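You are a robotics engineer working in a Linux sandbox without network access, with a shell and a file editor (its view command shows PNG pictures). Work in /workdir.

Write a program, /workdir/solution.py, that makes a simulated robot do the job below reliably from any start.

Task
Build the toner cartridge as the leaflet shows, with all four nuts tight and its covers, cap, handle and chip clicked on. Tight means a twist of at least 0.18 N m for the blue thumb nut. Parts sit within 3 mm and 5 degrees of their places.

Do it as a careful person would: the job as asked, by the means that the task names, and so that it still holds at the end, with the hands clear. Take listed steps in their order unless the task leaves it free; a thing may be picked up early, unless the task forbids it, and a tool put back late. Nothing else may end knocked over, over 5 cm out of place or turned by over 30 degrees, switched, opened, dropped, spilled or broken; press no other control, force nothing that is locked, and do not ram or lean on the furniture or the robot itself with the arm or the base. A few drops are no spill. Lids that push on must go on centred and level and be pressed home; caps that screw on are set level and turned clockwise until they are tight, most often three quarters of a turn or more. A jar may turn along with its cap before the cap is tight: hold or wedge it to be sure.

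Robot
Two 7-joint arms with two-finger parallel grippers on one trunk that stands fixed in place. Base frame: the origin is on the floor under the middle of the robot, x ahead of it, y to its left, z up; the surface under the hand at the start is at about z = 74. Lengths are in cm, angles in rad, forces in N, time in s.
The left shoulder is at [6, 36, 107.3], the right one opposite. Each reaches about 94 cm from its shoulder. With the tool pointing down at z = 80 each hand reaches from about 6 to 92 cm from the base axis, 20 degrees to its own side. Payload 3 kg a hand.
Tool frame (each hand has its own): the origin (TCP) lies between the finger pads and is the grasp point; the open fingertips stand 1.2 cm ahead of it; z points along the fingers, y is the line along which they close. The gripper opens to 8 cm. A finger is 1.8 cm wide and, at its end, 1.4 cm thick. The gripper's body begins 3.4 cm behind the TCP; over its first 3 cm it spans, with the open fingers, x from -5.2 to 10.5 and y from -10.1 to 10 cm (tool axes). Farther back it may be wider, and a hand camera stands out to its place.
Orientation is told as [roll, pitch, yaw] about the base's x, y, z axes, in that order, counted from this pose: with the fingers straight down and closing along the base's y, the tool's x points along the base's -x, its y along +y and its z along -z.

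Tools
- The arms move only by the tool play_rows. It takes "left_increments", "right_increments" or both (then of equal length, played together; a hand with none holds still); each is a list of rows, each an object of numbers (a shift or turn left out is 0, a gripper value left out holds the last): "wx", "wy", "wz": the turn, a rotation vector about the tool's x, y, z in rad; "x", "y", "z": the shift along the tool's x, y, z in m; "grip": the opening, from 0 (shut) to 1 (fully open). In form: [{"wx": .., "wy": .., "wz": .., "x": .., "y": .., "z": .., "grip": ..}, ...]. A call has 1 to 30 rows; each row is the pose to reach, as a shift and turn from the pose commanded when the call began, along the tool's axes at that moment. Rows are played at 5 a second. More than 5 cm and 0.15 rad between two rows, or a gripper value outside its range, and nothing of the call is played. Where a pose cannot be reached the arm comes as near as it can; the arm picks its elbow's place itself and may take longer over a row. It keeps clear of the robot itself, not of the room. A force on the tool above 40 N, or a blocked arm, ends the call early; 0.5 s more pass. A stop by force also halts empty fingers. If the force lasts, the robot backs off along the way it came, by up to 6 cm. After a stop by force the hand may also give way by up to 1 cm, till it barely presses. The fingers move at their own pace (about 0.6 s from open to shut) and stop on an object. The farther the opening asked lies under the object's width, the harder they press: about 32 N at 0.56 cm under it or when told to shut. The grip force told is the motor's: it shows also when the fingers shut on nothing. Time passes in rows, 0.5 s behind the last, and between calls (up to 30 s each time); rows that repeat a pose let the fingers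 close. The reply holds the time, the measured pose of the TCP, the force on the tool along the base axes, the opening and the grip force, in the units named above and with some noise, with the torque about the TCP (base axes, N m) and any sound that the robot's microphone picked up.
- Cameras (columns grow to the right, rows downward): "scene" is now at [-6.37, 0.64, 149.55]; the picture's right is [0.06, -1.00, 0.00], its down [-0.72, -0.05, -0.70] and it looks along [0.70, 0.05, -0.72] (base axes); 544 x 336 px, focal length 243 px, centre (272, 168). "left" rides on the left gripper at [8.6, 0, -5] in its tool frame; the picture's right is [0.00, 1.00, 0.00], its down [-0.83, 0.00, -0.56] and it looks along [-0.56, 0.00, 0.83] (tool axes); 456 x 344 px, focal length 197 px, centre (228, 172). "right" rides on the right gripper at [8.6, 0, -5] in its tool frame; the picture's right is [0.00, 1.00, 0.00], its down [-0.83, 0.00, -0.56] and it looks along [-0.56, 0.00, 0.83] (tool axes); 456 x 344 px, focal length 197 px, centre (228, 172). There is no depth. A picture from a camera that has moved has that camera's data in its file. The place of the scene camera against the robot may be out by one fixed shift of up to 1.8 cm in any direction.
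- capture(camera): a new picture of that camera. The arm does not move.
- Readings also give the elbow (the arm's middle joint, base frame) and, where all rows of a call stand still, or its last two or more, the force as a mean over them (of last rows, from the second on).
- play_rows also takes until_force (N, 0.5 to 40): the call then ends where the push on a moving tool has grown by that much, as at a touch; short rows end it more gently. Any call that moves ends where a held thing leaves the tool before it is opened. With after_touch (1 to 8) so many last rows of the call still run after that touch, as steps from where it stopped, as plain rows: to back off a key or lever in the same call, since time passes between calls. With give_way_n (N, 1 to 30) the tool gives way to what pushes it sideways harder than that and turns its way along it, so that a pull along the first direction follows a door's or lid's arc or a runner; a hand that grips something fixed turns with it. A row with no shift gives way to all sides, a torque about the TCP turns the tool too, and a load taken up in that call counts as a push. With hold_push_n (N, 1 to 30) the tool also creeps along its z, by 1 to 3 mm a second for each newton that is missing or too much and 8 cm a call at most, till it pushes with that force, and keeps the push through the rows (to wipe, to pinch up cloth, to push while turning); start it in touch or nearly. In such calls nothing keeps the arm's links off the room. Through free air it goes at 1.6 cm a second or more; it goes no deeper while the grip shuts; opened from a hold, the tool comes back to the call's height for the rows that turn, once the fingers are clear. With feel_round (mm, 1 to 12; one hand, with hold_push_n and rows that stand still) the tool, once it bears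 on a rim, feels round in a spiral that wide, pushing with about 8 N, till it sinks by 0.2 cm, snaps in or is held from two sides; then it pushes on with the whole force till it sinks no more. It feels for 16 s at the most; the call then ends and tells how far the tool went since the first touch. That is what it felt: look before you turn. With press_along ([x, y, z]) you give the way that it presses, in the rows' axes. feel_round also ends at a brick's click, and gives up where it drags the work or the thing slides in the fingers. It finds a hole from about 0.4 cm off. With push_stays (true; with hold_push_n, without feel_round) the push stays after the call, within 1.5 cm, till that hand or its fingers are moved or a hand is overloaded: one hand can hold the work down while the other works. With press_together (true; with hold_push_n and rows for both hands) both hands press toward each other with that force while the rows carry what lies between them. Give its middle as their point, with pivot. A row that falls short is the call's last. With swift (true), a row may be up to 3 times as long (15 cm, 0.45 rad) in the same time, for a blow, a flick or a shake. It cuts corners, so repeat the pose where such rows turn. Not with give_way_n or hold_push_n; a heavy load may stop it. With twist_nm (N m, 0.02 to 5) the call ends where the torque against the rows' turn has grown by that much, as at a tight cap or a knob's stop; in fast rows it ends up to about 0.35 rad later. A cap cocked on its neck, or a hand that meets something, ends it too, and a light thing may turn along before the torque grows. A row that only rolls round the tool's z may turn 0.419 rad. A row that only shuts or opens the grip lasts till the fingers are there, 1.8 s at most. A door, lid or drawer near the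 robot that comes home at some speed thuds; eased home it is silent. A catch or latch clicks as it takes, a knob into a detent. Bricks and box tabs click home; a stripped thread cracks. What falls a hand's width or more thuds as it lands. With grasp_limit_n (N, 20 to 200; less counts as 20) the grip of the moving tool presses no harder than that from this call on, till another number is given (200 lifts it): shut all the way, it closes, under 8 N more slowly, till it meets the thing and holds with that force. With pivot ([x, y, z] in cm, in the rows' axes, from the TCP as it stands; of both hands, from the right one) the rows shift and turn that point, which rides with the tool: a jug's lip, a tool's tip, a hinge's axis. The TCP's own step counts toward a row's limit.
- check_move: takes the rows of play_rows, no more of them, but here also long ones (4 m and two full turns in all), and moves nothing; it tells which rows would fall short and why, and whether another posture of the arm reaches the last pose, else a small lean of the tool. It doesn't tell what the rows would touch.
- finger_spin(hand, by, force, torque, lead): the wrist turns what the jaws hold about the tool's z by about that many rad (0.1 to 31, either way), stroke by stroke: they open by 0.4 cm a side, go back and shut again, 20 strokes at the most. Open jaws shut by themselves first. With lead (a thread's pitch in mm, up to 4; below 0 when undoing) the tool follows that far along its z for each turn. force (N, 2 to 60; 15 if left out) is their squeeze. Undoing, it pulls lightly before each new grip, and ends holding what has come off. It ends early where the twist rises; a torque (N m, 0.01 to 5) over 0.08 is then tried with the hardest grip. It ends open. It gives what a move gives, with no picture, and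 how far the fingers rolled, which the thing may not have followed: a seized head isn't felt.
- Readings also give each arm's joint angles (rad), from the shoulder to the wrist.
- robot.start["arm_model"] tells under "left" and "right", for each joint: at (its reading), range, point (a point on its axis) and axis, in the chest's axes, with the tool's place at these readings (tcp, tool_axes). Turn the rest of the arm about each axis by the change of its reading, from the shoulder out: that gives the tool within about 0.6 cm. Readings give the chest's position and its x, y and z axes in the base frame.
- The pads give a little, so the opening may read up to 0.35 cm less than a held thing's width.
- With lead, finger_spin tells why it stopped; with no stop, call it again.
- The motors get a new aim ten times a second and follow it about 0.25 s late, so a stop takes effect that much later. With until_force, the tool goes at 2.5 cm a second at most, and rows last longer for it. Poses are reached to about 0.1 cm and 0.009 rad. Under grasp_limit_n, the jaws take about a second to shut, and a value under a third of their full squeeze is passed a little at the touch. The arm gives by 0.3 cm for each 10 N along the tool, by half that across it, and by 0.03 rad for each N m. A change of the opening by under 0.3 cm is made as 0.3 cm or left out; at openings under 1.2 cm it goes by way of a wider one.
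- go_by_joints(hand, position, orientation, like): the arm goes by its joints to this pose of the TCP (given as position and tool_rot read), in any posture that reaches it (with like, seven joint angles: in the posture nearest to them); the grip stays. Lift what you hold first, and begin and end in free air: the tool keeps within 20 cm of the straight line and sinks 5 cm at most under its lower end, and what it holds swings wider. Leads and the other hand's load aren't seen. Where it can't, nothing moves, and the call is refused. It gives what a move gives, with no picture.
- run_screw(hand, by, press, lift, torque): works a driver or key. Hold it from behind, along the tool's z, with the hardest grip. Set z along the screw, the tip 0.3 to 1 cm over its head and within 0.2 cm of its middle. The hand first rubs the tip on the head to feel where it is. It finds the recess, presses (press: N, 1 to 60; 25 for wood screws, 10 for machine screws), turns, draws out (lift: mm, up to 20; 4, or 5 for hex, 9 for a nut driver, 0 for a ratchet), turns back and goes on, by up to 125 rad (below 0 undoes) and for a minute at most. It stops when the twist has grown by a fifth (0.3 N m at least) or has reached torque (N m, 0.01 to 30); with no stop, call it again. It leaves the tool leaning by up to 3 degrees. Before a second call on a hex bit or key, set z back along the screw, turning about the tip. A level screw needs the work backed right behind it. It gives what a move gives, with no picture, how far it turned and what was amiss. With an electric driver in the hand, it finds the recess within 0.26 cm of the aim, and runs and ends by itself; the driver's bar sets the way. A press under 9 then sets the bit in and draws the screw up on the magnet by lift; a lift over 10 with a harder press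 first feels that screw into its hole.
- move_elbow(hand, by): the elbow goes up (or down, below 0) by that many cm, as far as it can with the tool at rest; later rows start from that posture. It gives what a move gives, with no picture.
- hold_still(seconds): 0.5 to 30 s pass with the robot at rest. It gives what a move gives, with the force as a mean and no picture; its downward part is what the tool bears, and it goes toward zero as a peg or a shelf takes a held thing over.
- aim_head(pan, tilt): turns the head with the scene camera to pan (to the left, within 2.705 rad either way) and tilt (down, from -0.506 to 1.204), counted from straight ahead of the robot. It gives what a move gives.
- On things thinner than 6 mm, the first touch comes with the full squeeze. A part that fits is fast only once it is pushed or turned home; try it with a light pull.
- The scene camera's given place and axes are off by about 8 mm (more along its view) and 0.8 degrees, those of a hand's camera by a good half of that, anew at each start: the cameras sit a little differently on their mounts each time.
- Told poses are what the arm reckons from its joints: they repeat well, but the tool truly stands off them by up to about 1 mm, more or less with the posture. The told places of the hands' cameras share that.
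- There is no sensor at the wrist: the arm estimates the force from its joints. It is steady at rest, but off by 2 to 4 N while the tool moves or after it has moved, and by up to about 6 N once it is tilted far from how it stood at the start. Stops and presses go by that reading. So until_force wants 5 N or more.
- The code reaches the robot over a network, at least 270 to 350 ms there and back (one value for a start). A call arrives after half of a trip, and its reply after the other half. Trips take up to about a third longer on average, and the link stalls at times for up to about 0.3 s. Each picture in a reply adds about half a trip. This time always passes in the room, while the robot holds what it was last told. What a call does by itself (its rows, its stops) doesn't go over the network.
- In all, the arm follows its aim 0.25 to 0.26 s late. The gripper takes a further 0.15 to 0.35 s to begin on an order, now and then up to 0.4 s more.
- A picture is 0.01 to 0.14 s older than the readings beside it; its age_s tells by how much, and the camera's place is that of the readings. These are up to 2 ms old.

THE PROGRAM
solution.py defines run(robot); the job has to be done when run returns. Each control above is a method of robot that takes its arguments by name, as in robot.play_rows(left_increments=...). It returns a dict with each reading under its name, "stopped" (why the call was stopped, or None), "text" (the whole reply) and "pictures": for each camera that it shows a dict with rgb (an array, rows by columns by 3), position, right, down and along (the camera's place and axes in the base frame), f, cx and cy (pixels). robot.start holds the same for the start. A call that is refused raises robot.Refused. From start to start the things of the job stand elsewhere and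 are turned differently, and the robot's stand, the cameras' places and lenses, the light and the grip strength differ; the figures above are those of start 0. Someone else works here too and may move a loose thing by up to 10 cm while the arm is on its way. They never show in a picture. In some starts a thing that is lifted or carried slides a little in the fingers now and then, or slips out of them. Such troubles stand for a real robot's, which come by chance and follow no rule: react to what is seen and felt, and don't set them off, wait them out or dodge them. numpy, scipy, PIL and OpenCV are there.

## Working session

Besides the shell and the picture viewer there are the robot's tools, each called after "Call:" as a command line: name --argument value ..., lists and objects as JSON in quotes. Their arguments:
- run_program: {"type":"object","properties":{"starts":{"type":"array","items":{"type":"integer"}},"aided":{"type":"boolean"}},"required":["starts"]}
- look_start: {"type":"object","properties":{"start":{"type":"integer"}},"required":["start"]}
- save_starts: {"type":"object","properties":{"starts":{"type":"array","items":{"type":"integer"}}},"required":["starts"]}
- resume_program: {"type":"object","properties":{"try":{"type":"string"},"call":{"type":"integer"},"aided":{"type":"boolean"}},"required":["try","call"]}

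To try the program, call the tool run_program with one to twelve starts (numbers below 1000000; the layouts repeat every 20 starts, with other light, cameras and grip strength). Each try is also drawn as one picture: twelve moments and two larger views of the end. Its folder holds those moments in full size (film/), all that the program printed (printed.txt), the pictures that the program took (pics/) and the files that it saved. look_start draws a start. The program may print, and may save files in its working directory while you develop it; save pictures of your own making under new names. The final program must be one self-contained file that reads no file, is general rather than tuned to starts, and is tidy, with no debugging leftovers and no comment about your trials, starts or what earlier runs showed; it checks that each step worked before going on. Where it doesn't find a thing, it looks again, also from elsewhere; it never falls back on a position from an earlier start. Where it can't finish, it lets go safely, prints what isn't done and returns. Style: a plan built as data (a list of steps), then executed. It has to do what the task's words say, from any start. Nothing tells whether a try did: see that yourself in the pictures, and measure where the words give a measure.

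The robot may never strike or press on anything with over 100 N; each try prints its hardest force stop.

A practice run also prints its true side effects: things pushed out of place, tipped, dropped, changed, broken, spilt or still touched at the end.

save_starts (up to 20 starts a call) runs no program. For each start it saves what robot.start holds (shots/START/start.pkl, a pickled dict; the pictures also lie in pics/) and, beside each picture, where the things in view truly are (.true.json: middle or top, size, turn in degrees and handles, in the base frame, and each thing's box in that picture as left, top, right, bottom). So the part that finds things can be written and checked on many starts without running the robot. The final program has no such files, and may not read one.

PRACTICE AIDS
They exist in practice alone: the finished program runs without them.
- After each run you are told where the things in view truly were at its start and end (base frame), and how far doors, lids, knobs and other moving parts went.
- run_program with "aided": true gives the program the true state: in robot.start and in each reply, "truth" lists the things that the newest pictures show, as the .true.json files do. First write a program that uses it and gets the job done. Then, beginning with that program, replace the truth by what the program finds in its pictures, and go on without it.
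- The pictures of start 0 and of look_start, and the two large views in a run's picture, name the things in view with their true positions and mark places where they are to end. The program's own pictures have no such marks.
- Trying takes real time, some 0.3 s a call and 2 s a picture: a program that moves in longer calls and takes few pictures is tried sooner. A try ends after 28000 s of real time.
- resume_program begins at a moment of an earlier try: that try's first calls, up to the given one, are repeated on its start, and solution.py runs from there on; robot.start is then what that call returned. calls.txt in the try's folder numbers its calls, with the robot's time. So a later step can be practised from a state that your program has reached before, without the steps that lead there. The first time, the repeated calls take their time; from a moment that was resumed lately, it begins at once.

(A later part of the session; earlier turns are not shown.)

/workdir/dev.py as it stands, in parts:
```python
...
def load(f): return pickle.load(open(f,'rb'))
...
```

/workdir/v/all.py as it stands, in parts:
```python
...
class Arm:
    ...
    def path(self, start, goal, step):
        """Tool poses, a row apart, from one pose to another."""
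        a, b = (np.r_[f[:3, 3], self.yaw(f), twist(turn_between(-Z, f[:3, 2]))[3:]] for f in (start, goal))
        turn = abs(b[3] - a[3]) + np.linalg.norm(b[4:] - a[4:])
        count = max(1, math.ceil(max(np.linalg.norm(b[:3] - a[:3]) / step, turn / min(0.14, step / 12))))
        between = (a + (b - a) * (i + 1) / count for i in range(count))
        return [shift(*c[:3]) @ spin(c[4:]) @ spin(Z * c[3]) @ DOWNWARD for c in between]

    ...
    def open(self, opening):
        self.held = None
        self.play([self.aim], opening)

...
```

View /workdir/v/e1.png

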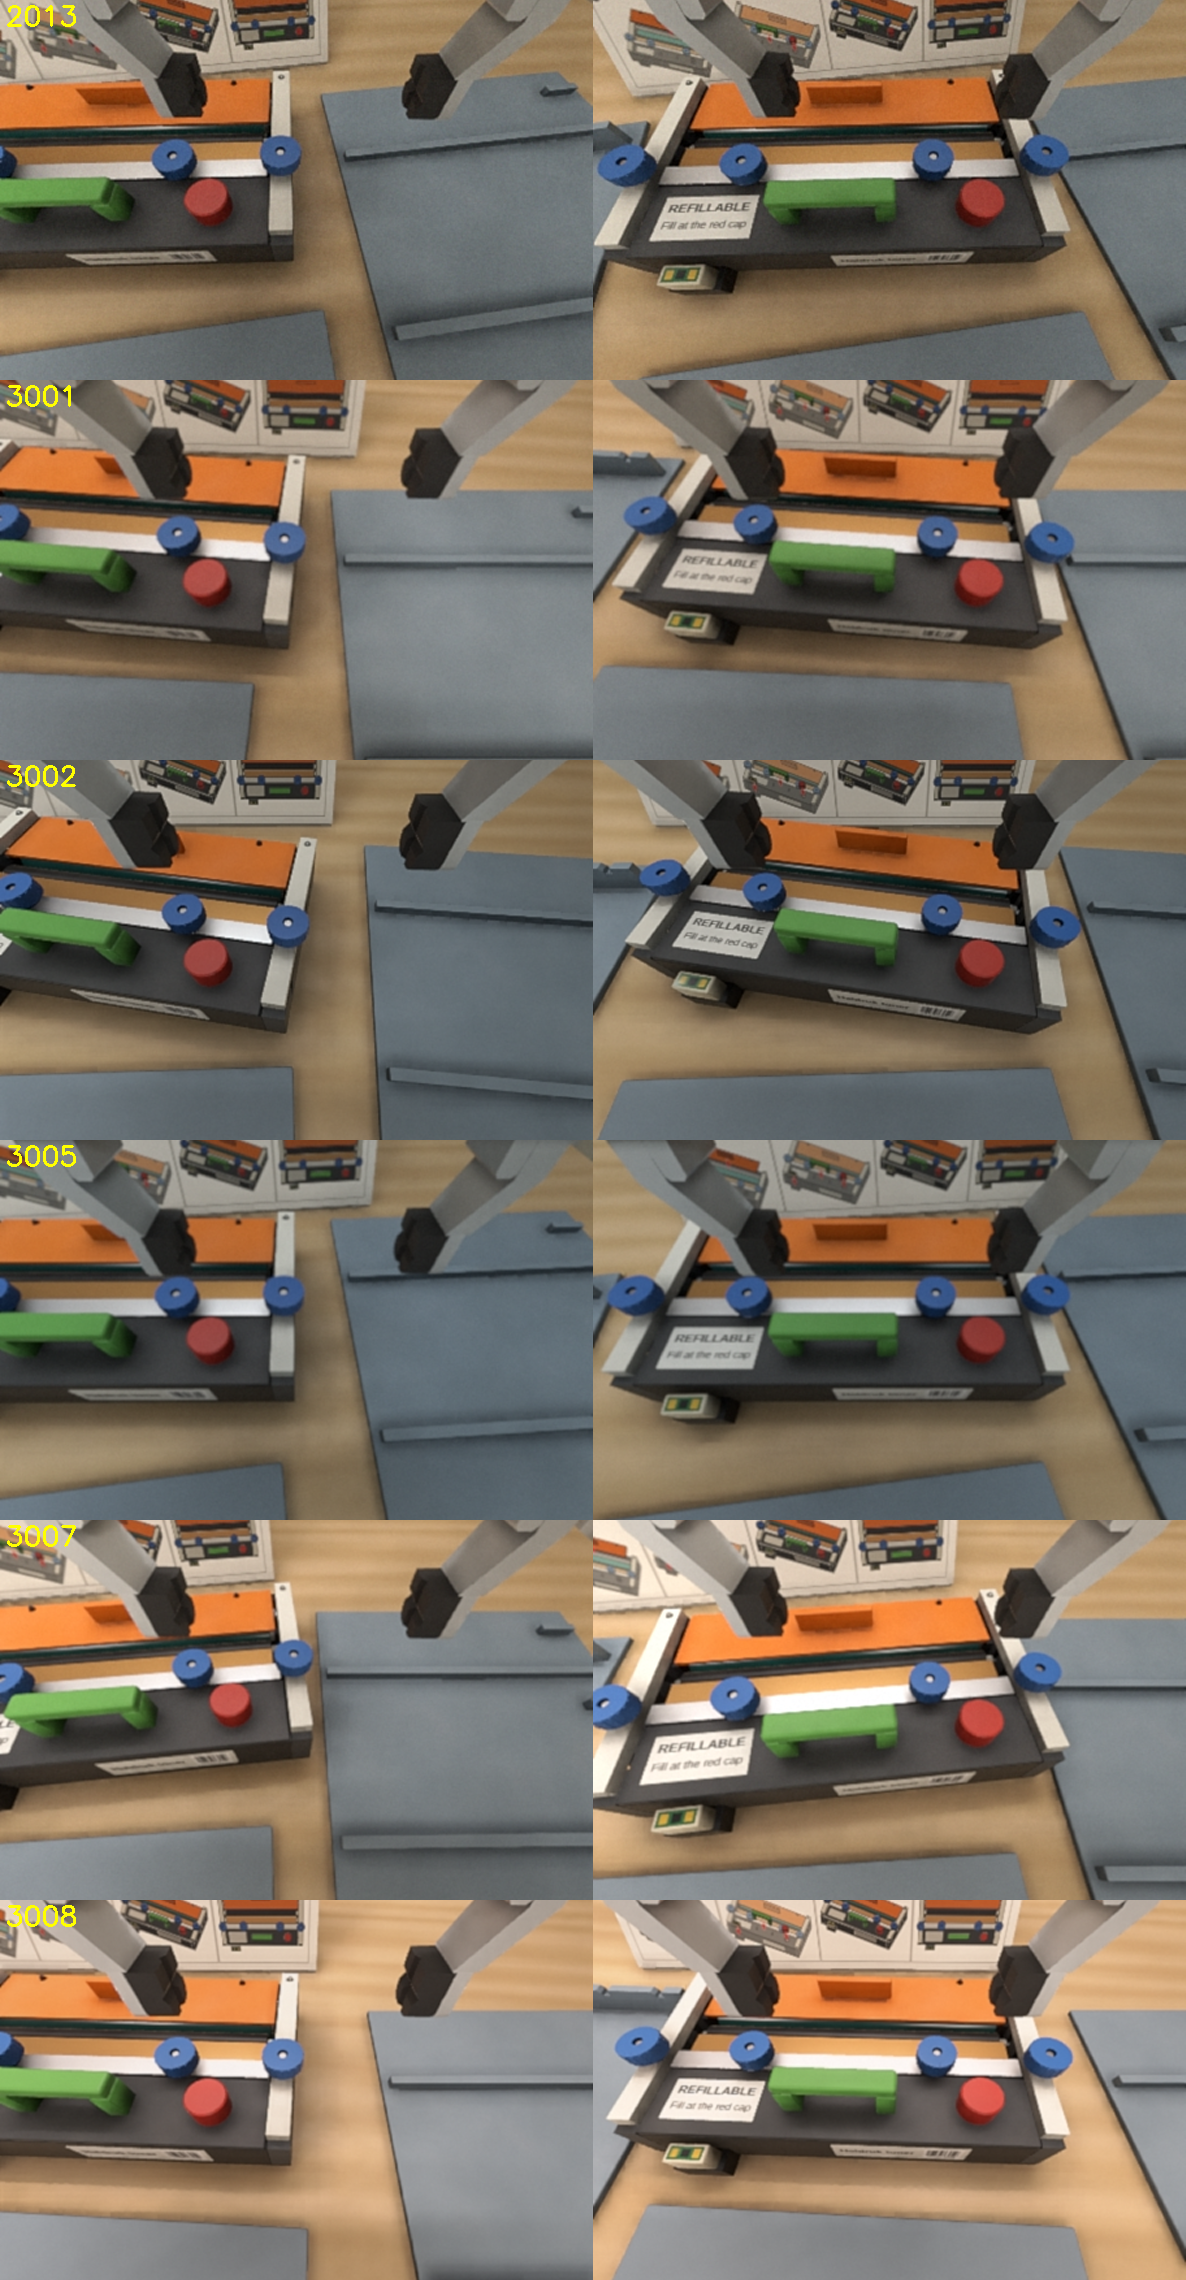

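View /workdir/v/e2.png

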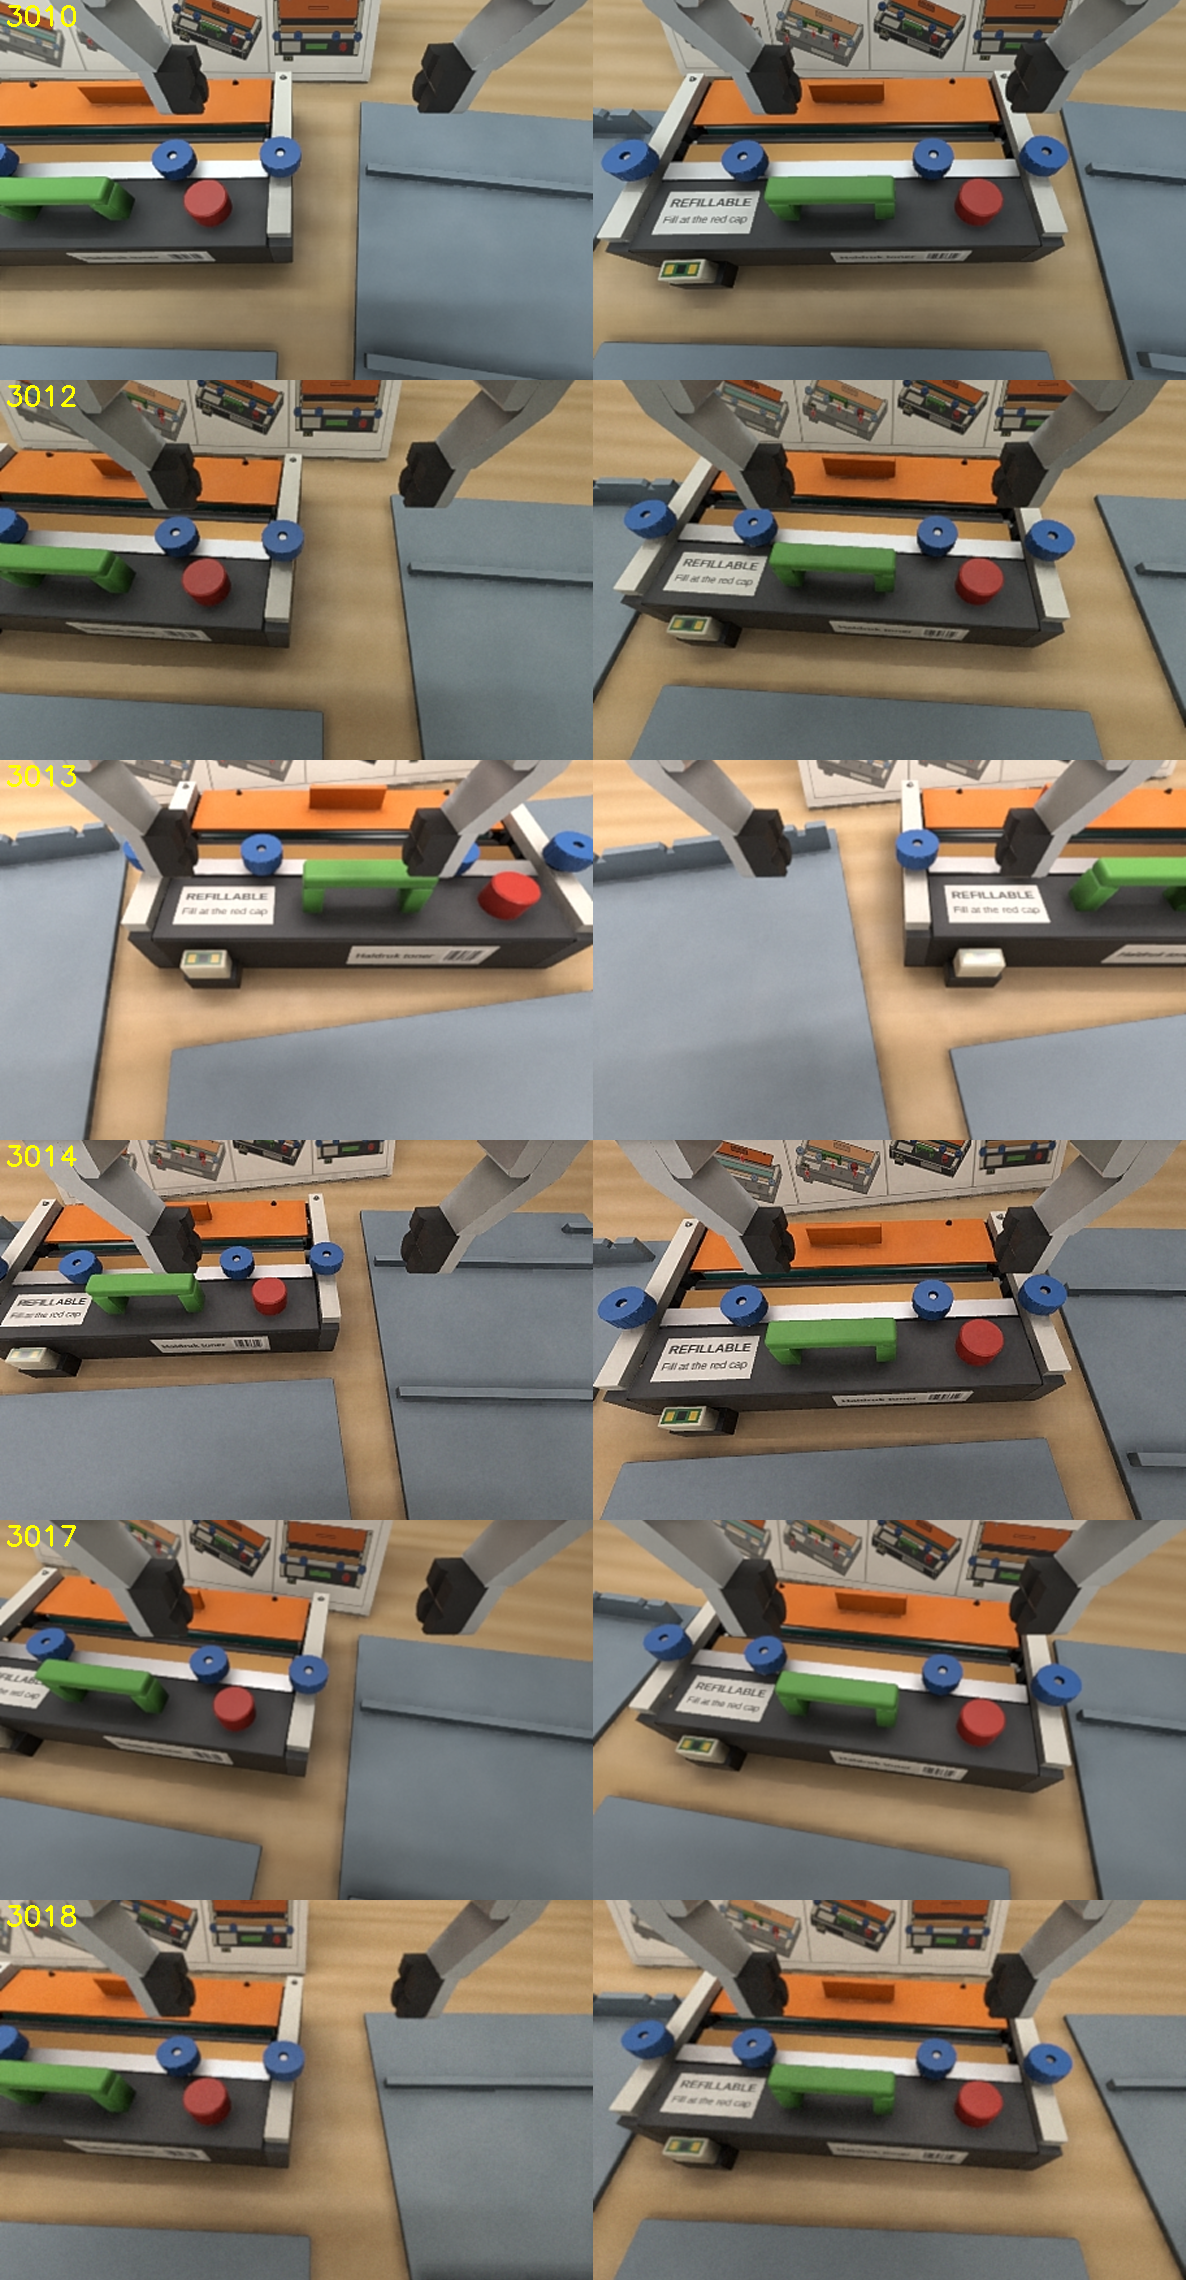

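```bash
cd /workdir && cat > v/mid.py <<'EOF'
import glob,os,cv2,json,numpy as np
H={2013:(71.9,4.5),3001:(74.9,-8.8),3002:(71.6,12.6),3005:(72.4,6.5),3007:(71.1,1),3008:(75.8,10.1),3010:(72.2,3.1),3012:(71.1,6.1),3013:(70.9,4.6),3014:(74.8,-1.8),3017:(71.8,1.7),3018:(71.3,9.7)}
ims=[]
for n,(x,y) in H.items():
    d=f'/workdir/runs/038_start{n}'
    f=sorted((p for p in glob.glob(d+'/pics/*.png') if 'scene' not in p),key=lambda p:int(os.path.basename(p).split('_')[0]))
    best=None
    for p in f[8:int(len(f)*.42)]:
        q=json.load(open(p[:-4]+'.json'));im=cv2.imread(p).astype(float)
        def px(P):
            v=np.array(P)-q['position'];z=v@q['along'];return np.array([228+q['f']*(v@q['right'])/z,172+q['f']*(v@q['down'])/z])
        c=[px((x+a,y+b,77.5)) for a in(-6,6) for b in(-13,13)]
        if not all(5<u<451 and 5<v<339 for u,v in c): continue
        u,v=px((x+4.6,y,77.4)).astype(int);b,g,r=im[v-2:v+3,u-2:u+3].mean((0,1))
        if g>1.25*r and best is None: best=p
    im=cv2.imread(best)[::-1,::-1] if best else np.zeros((344,456,3),np.uint8)
    im=np.ascontiguousarray((255*(im/255)**.7).astype(np.uint8));cv2.putText(im,f'{n} {os.path.basename(best or "-")}',(5,20),0,.6,(0,255,255),2);ims.append(im)
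cv2.imwrite('/workdir/v/e1.png',np.vstack([np.hstack(ims[i:i+3]) for i in range(0,12,3)]))
d='/workdir/runs/038_start3013'
f=sorted((p for p in glob.glob(d+'/pics/*.png')),key=lambda p:int(os.path.basename(p).split('_')[0]))
print(len(f));sel=f[-110::3][:36];ims=[]
for p in sel:
    im=np.ascontiguousarray(cv2.resize(cv2.imread(p)[::-1,::-1],None,fx=.62,fy=.62,interpolation=cv2.INTER_AREA));cv2.putText(im,os.path.basename(p)[:-4],(3,14),0,.5,(0,255,255),1);ims.append(im)
cv2.imwrite('/workdir/v/e2.png',np.vstack([np.hstack(ims[i:i+6]) for i in range(0,36,6)]))
EOF
python3 v/mid.py
```

```text
204
```

View /workdir/v/e1.png

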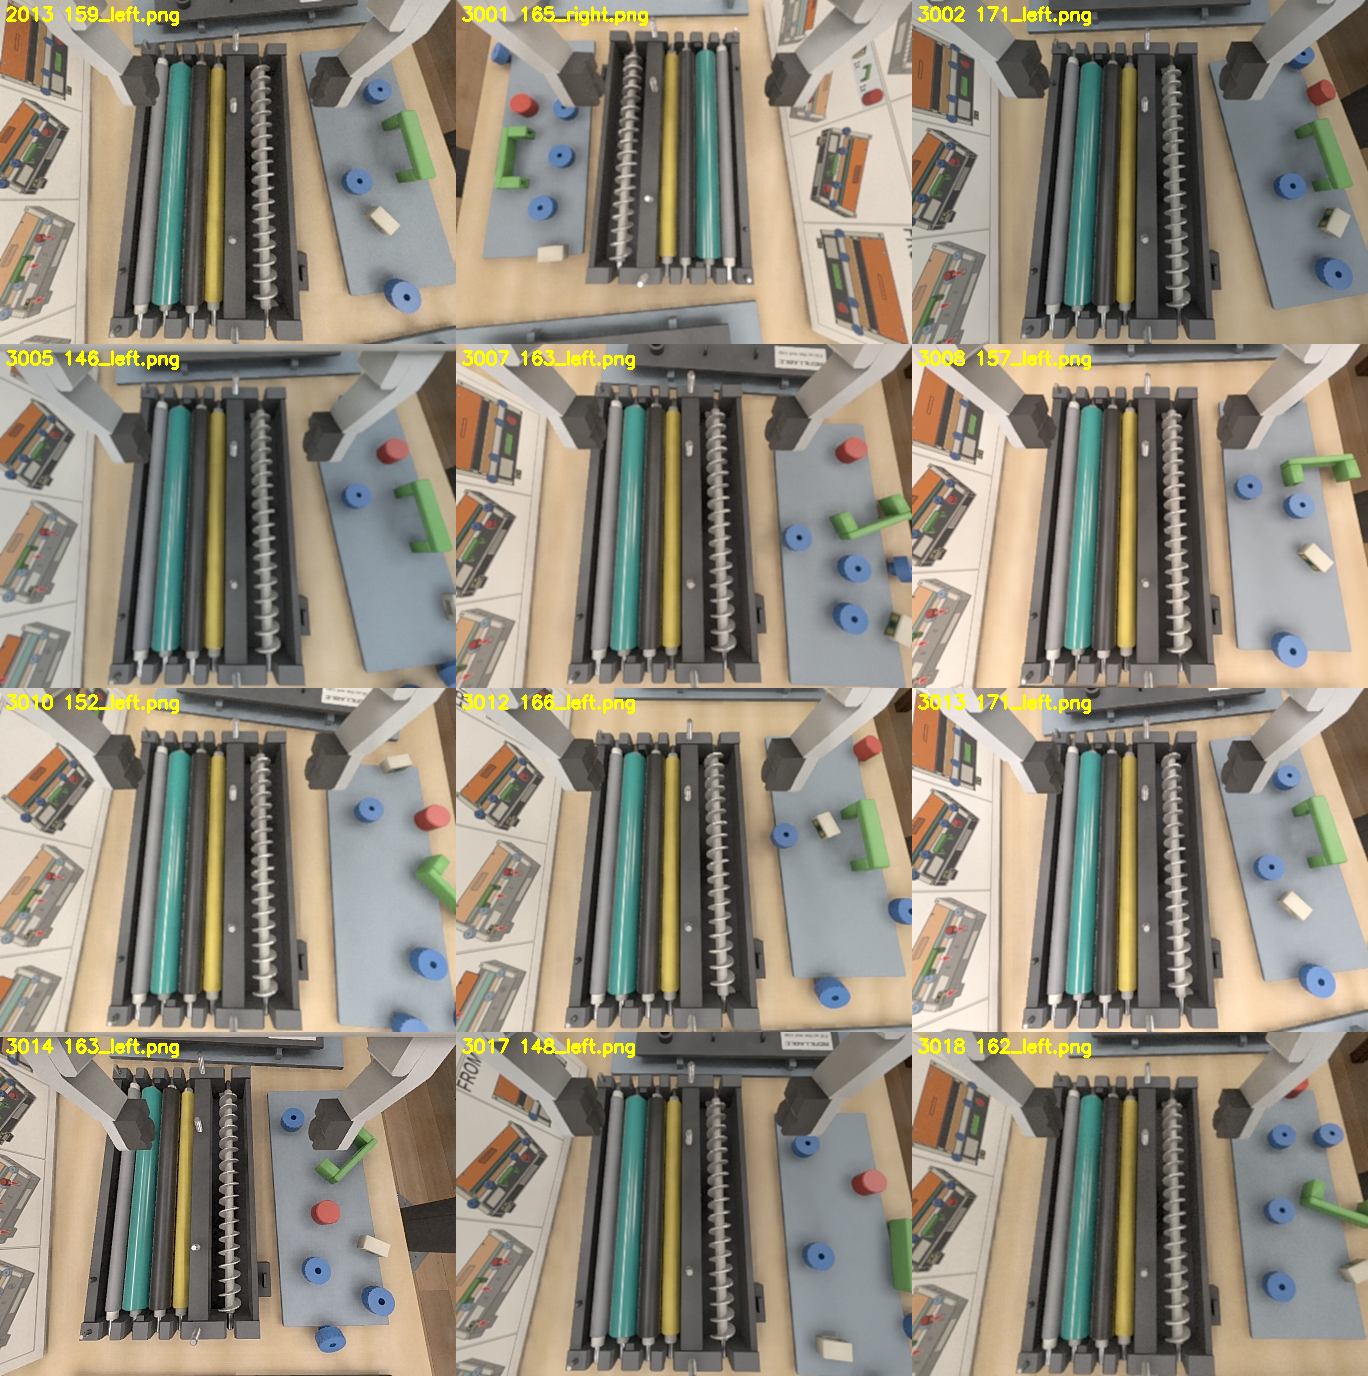

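View /workdir/v/e2.png

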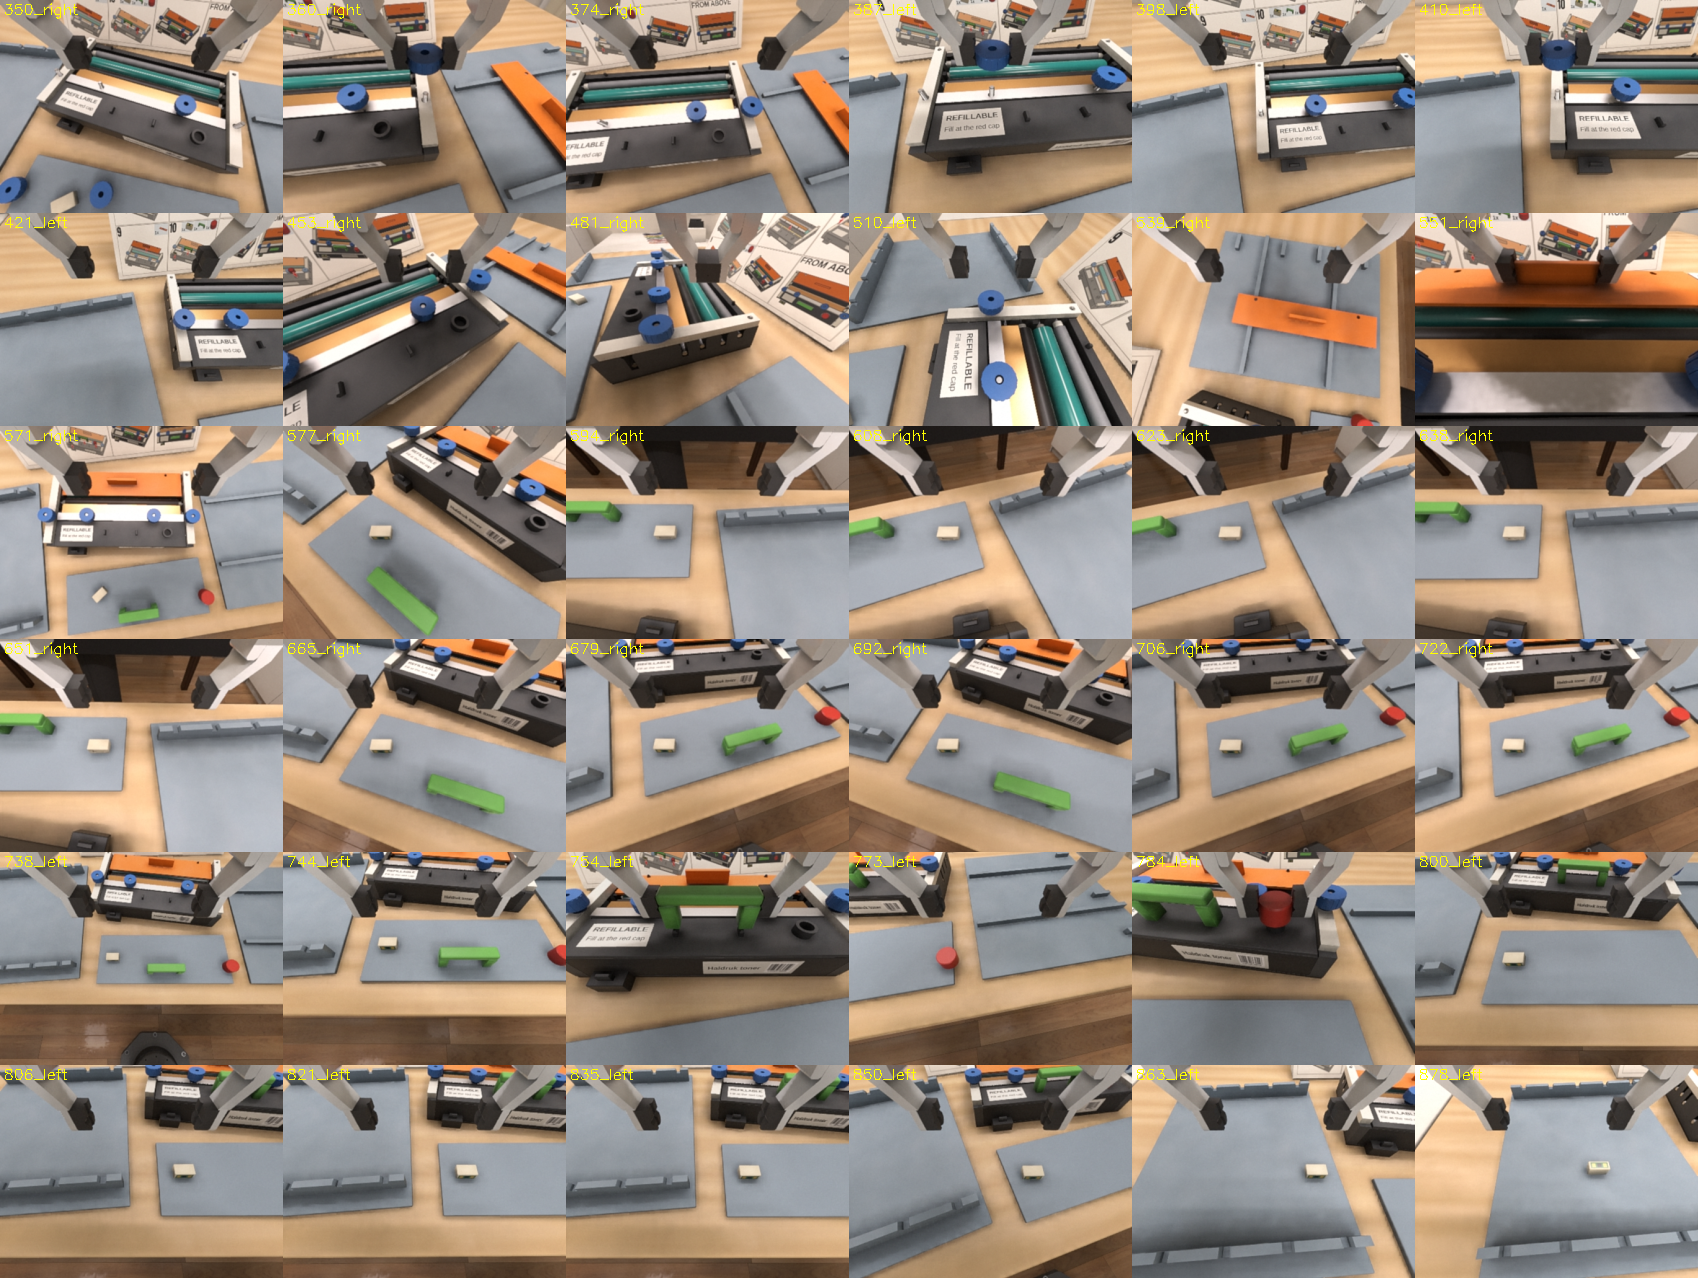

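```bash
cd /workdir && cmp solution.py runs/038_start3013/solution.py && echo "solution.py is the tested file"; for d in $(ls runs | awk -F_ '$1<34 && !s[$1]++'); do echo "$d calls=$(wc -l < runs/$d/calls.txt) truth_refs=$(grep -c truth runs/$d/solution.py) lines=$(wc -l < runs/$d/solution.py)"; done | head -40; cat runs/038_*/printed.txt | grep -v "^Done" | sort | uniq -c; grep -n "^TORQUE\|TORQUE *[,=]" solution.py | head -3
```

```text
solution.py is the tested file
002_start1 calls= truth_refs= lines=
003_start0 calls=12 truth_refs=2 lines=52
004_start0 calls=29 truth_refs=1 lines=51
005_start0 calls=6 truth_refs=2 lines=49
007_start203 calls=274 truth_refs=1 lines=115
008_start203 calls=62 truth_refs=1 lines=104
009_start203 calls=114 truth_refs=1 lines=595
010_start203 calls=182 truth_refs=1 lines=609
011_start203 calls=243 truth_refs=1 lines=619
012_start203 calls=209 truth_refs=1 lines=605
013_start203 calls=243 truth_refs=1 lines=621
014_start203 calls=283 truth_refs=1 lines=615
015_start203 calls=335 truth_refs=2 lines=633
016_start20 calls=13 truth_refs=1 lines=885
017_start20 calls=88 truth_refs=4 lines=1970
018_start21 calls=109 truth_refs=4 lines=1970
019_start21 calls=423 truth_refs=4 lines=2020
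020_start30 calls=14 truth_refs=5 lines=2119
021_start43 calls=412 truth_refs=5 lines=2153
022_start46 calls=174 truth_refs=1 lines=12
023_start46 calls=185 truth_refs=1 lines=11
024_start46 calls=172 truth_refs=1 lines=14
025_start46 calls=177 truth_refs=1 lines=14
026_start40 calls=691 truth_refs=5 lines=2234
027_start51 calls=225 truth_refs=5 lines=2320
028_start48 calls=649 truth_refs=5 lines=2320
029_start50 calls=1091 truth_refs=5 lines=2374
030_start62 calls=478 truth_refs=5 lines=2377
031_start76 calls=250 truth_refs=6 lines=2418
032_start60 calls=588 truth_refs=5 lines=2396
033_start51 calls=142 truth_refs=5 lines=2431
      1   the bar slipped out of the fingers
      1   the fingers did not close on the nut
      1   the guard can't be mounted as it is held
      1   the hand met something while it turned the nut
      1   the metering slipped out of the fingers
      1 Could not click on the chip: the chip could not be brought to its place.
2199:STROKE, LEAD, NUT_OPENING, NUT_HOLD, TORQUE = 4.9, 0.1, 3.3, 2.1, 0.25
2254:        stopped = arm.call("finger_spin", hand=arm.name, by=6, force=60, torque=TORQUE, lead=10 * LEAD)["stopped"]bash: runs/002_start1/calls.txt: No such file or directory
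grep: runs/002_start1/solution.py: No such file or directory
bash: runs/002_start1/solution.py: No such file or directory
```

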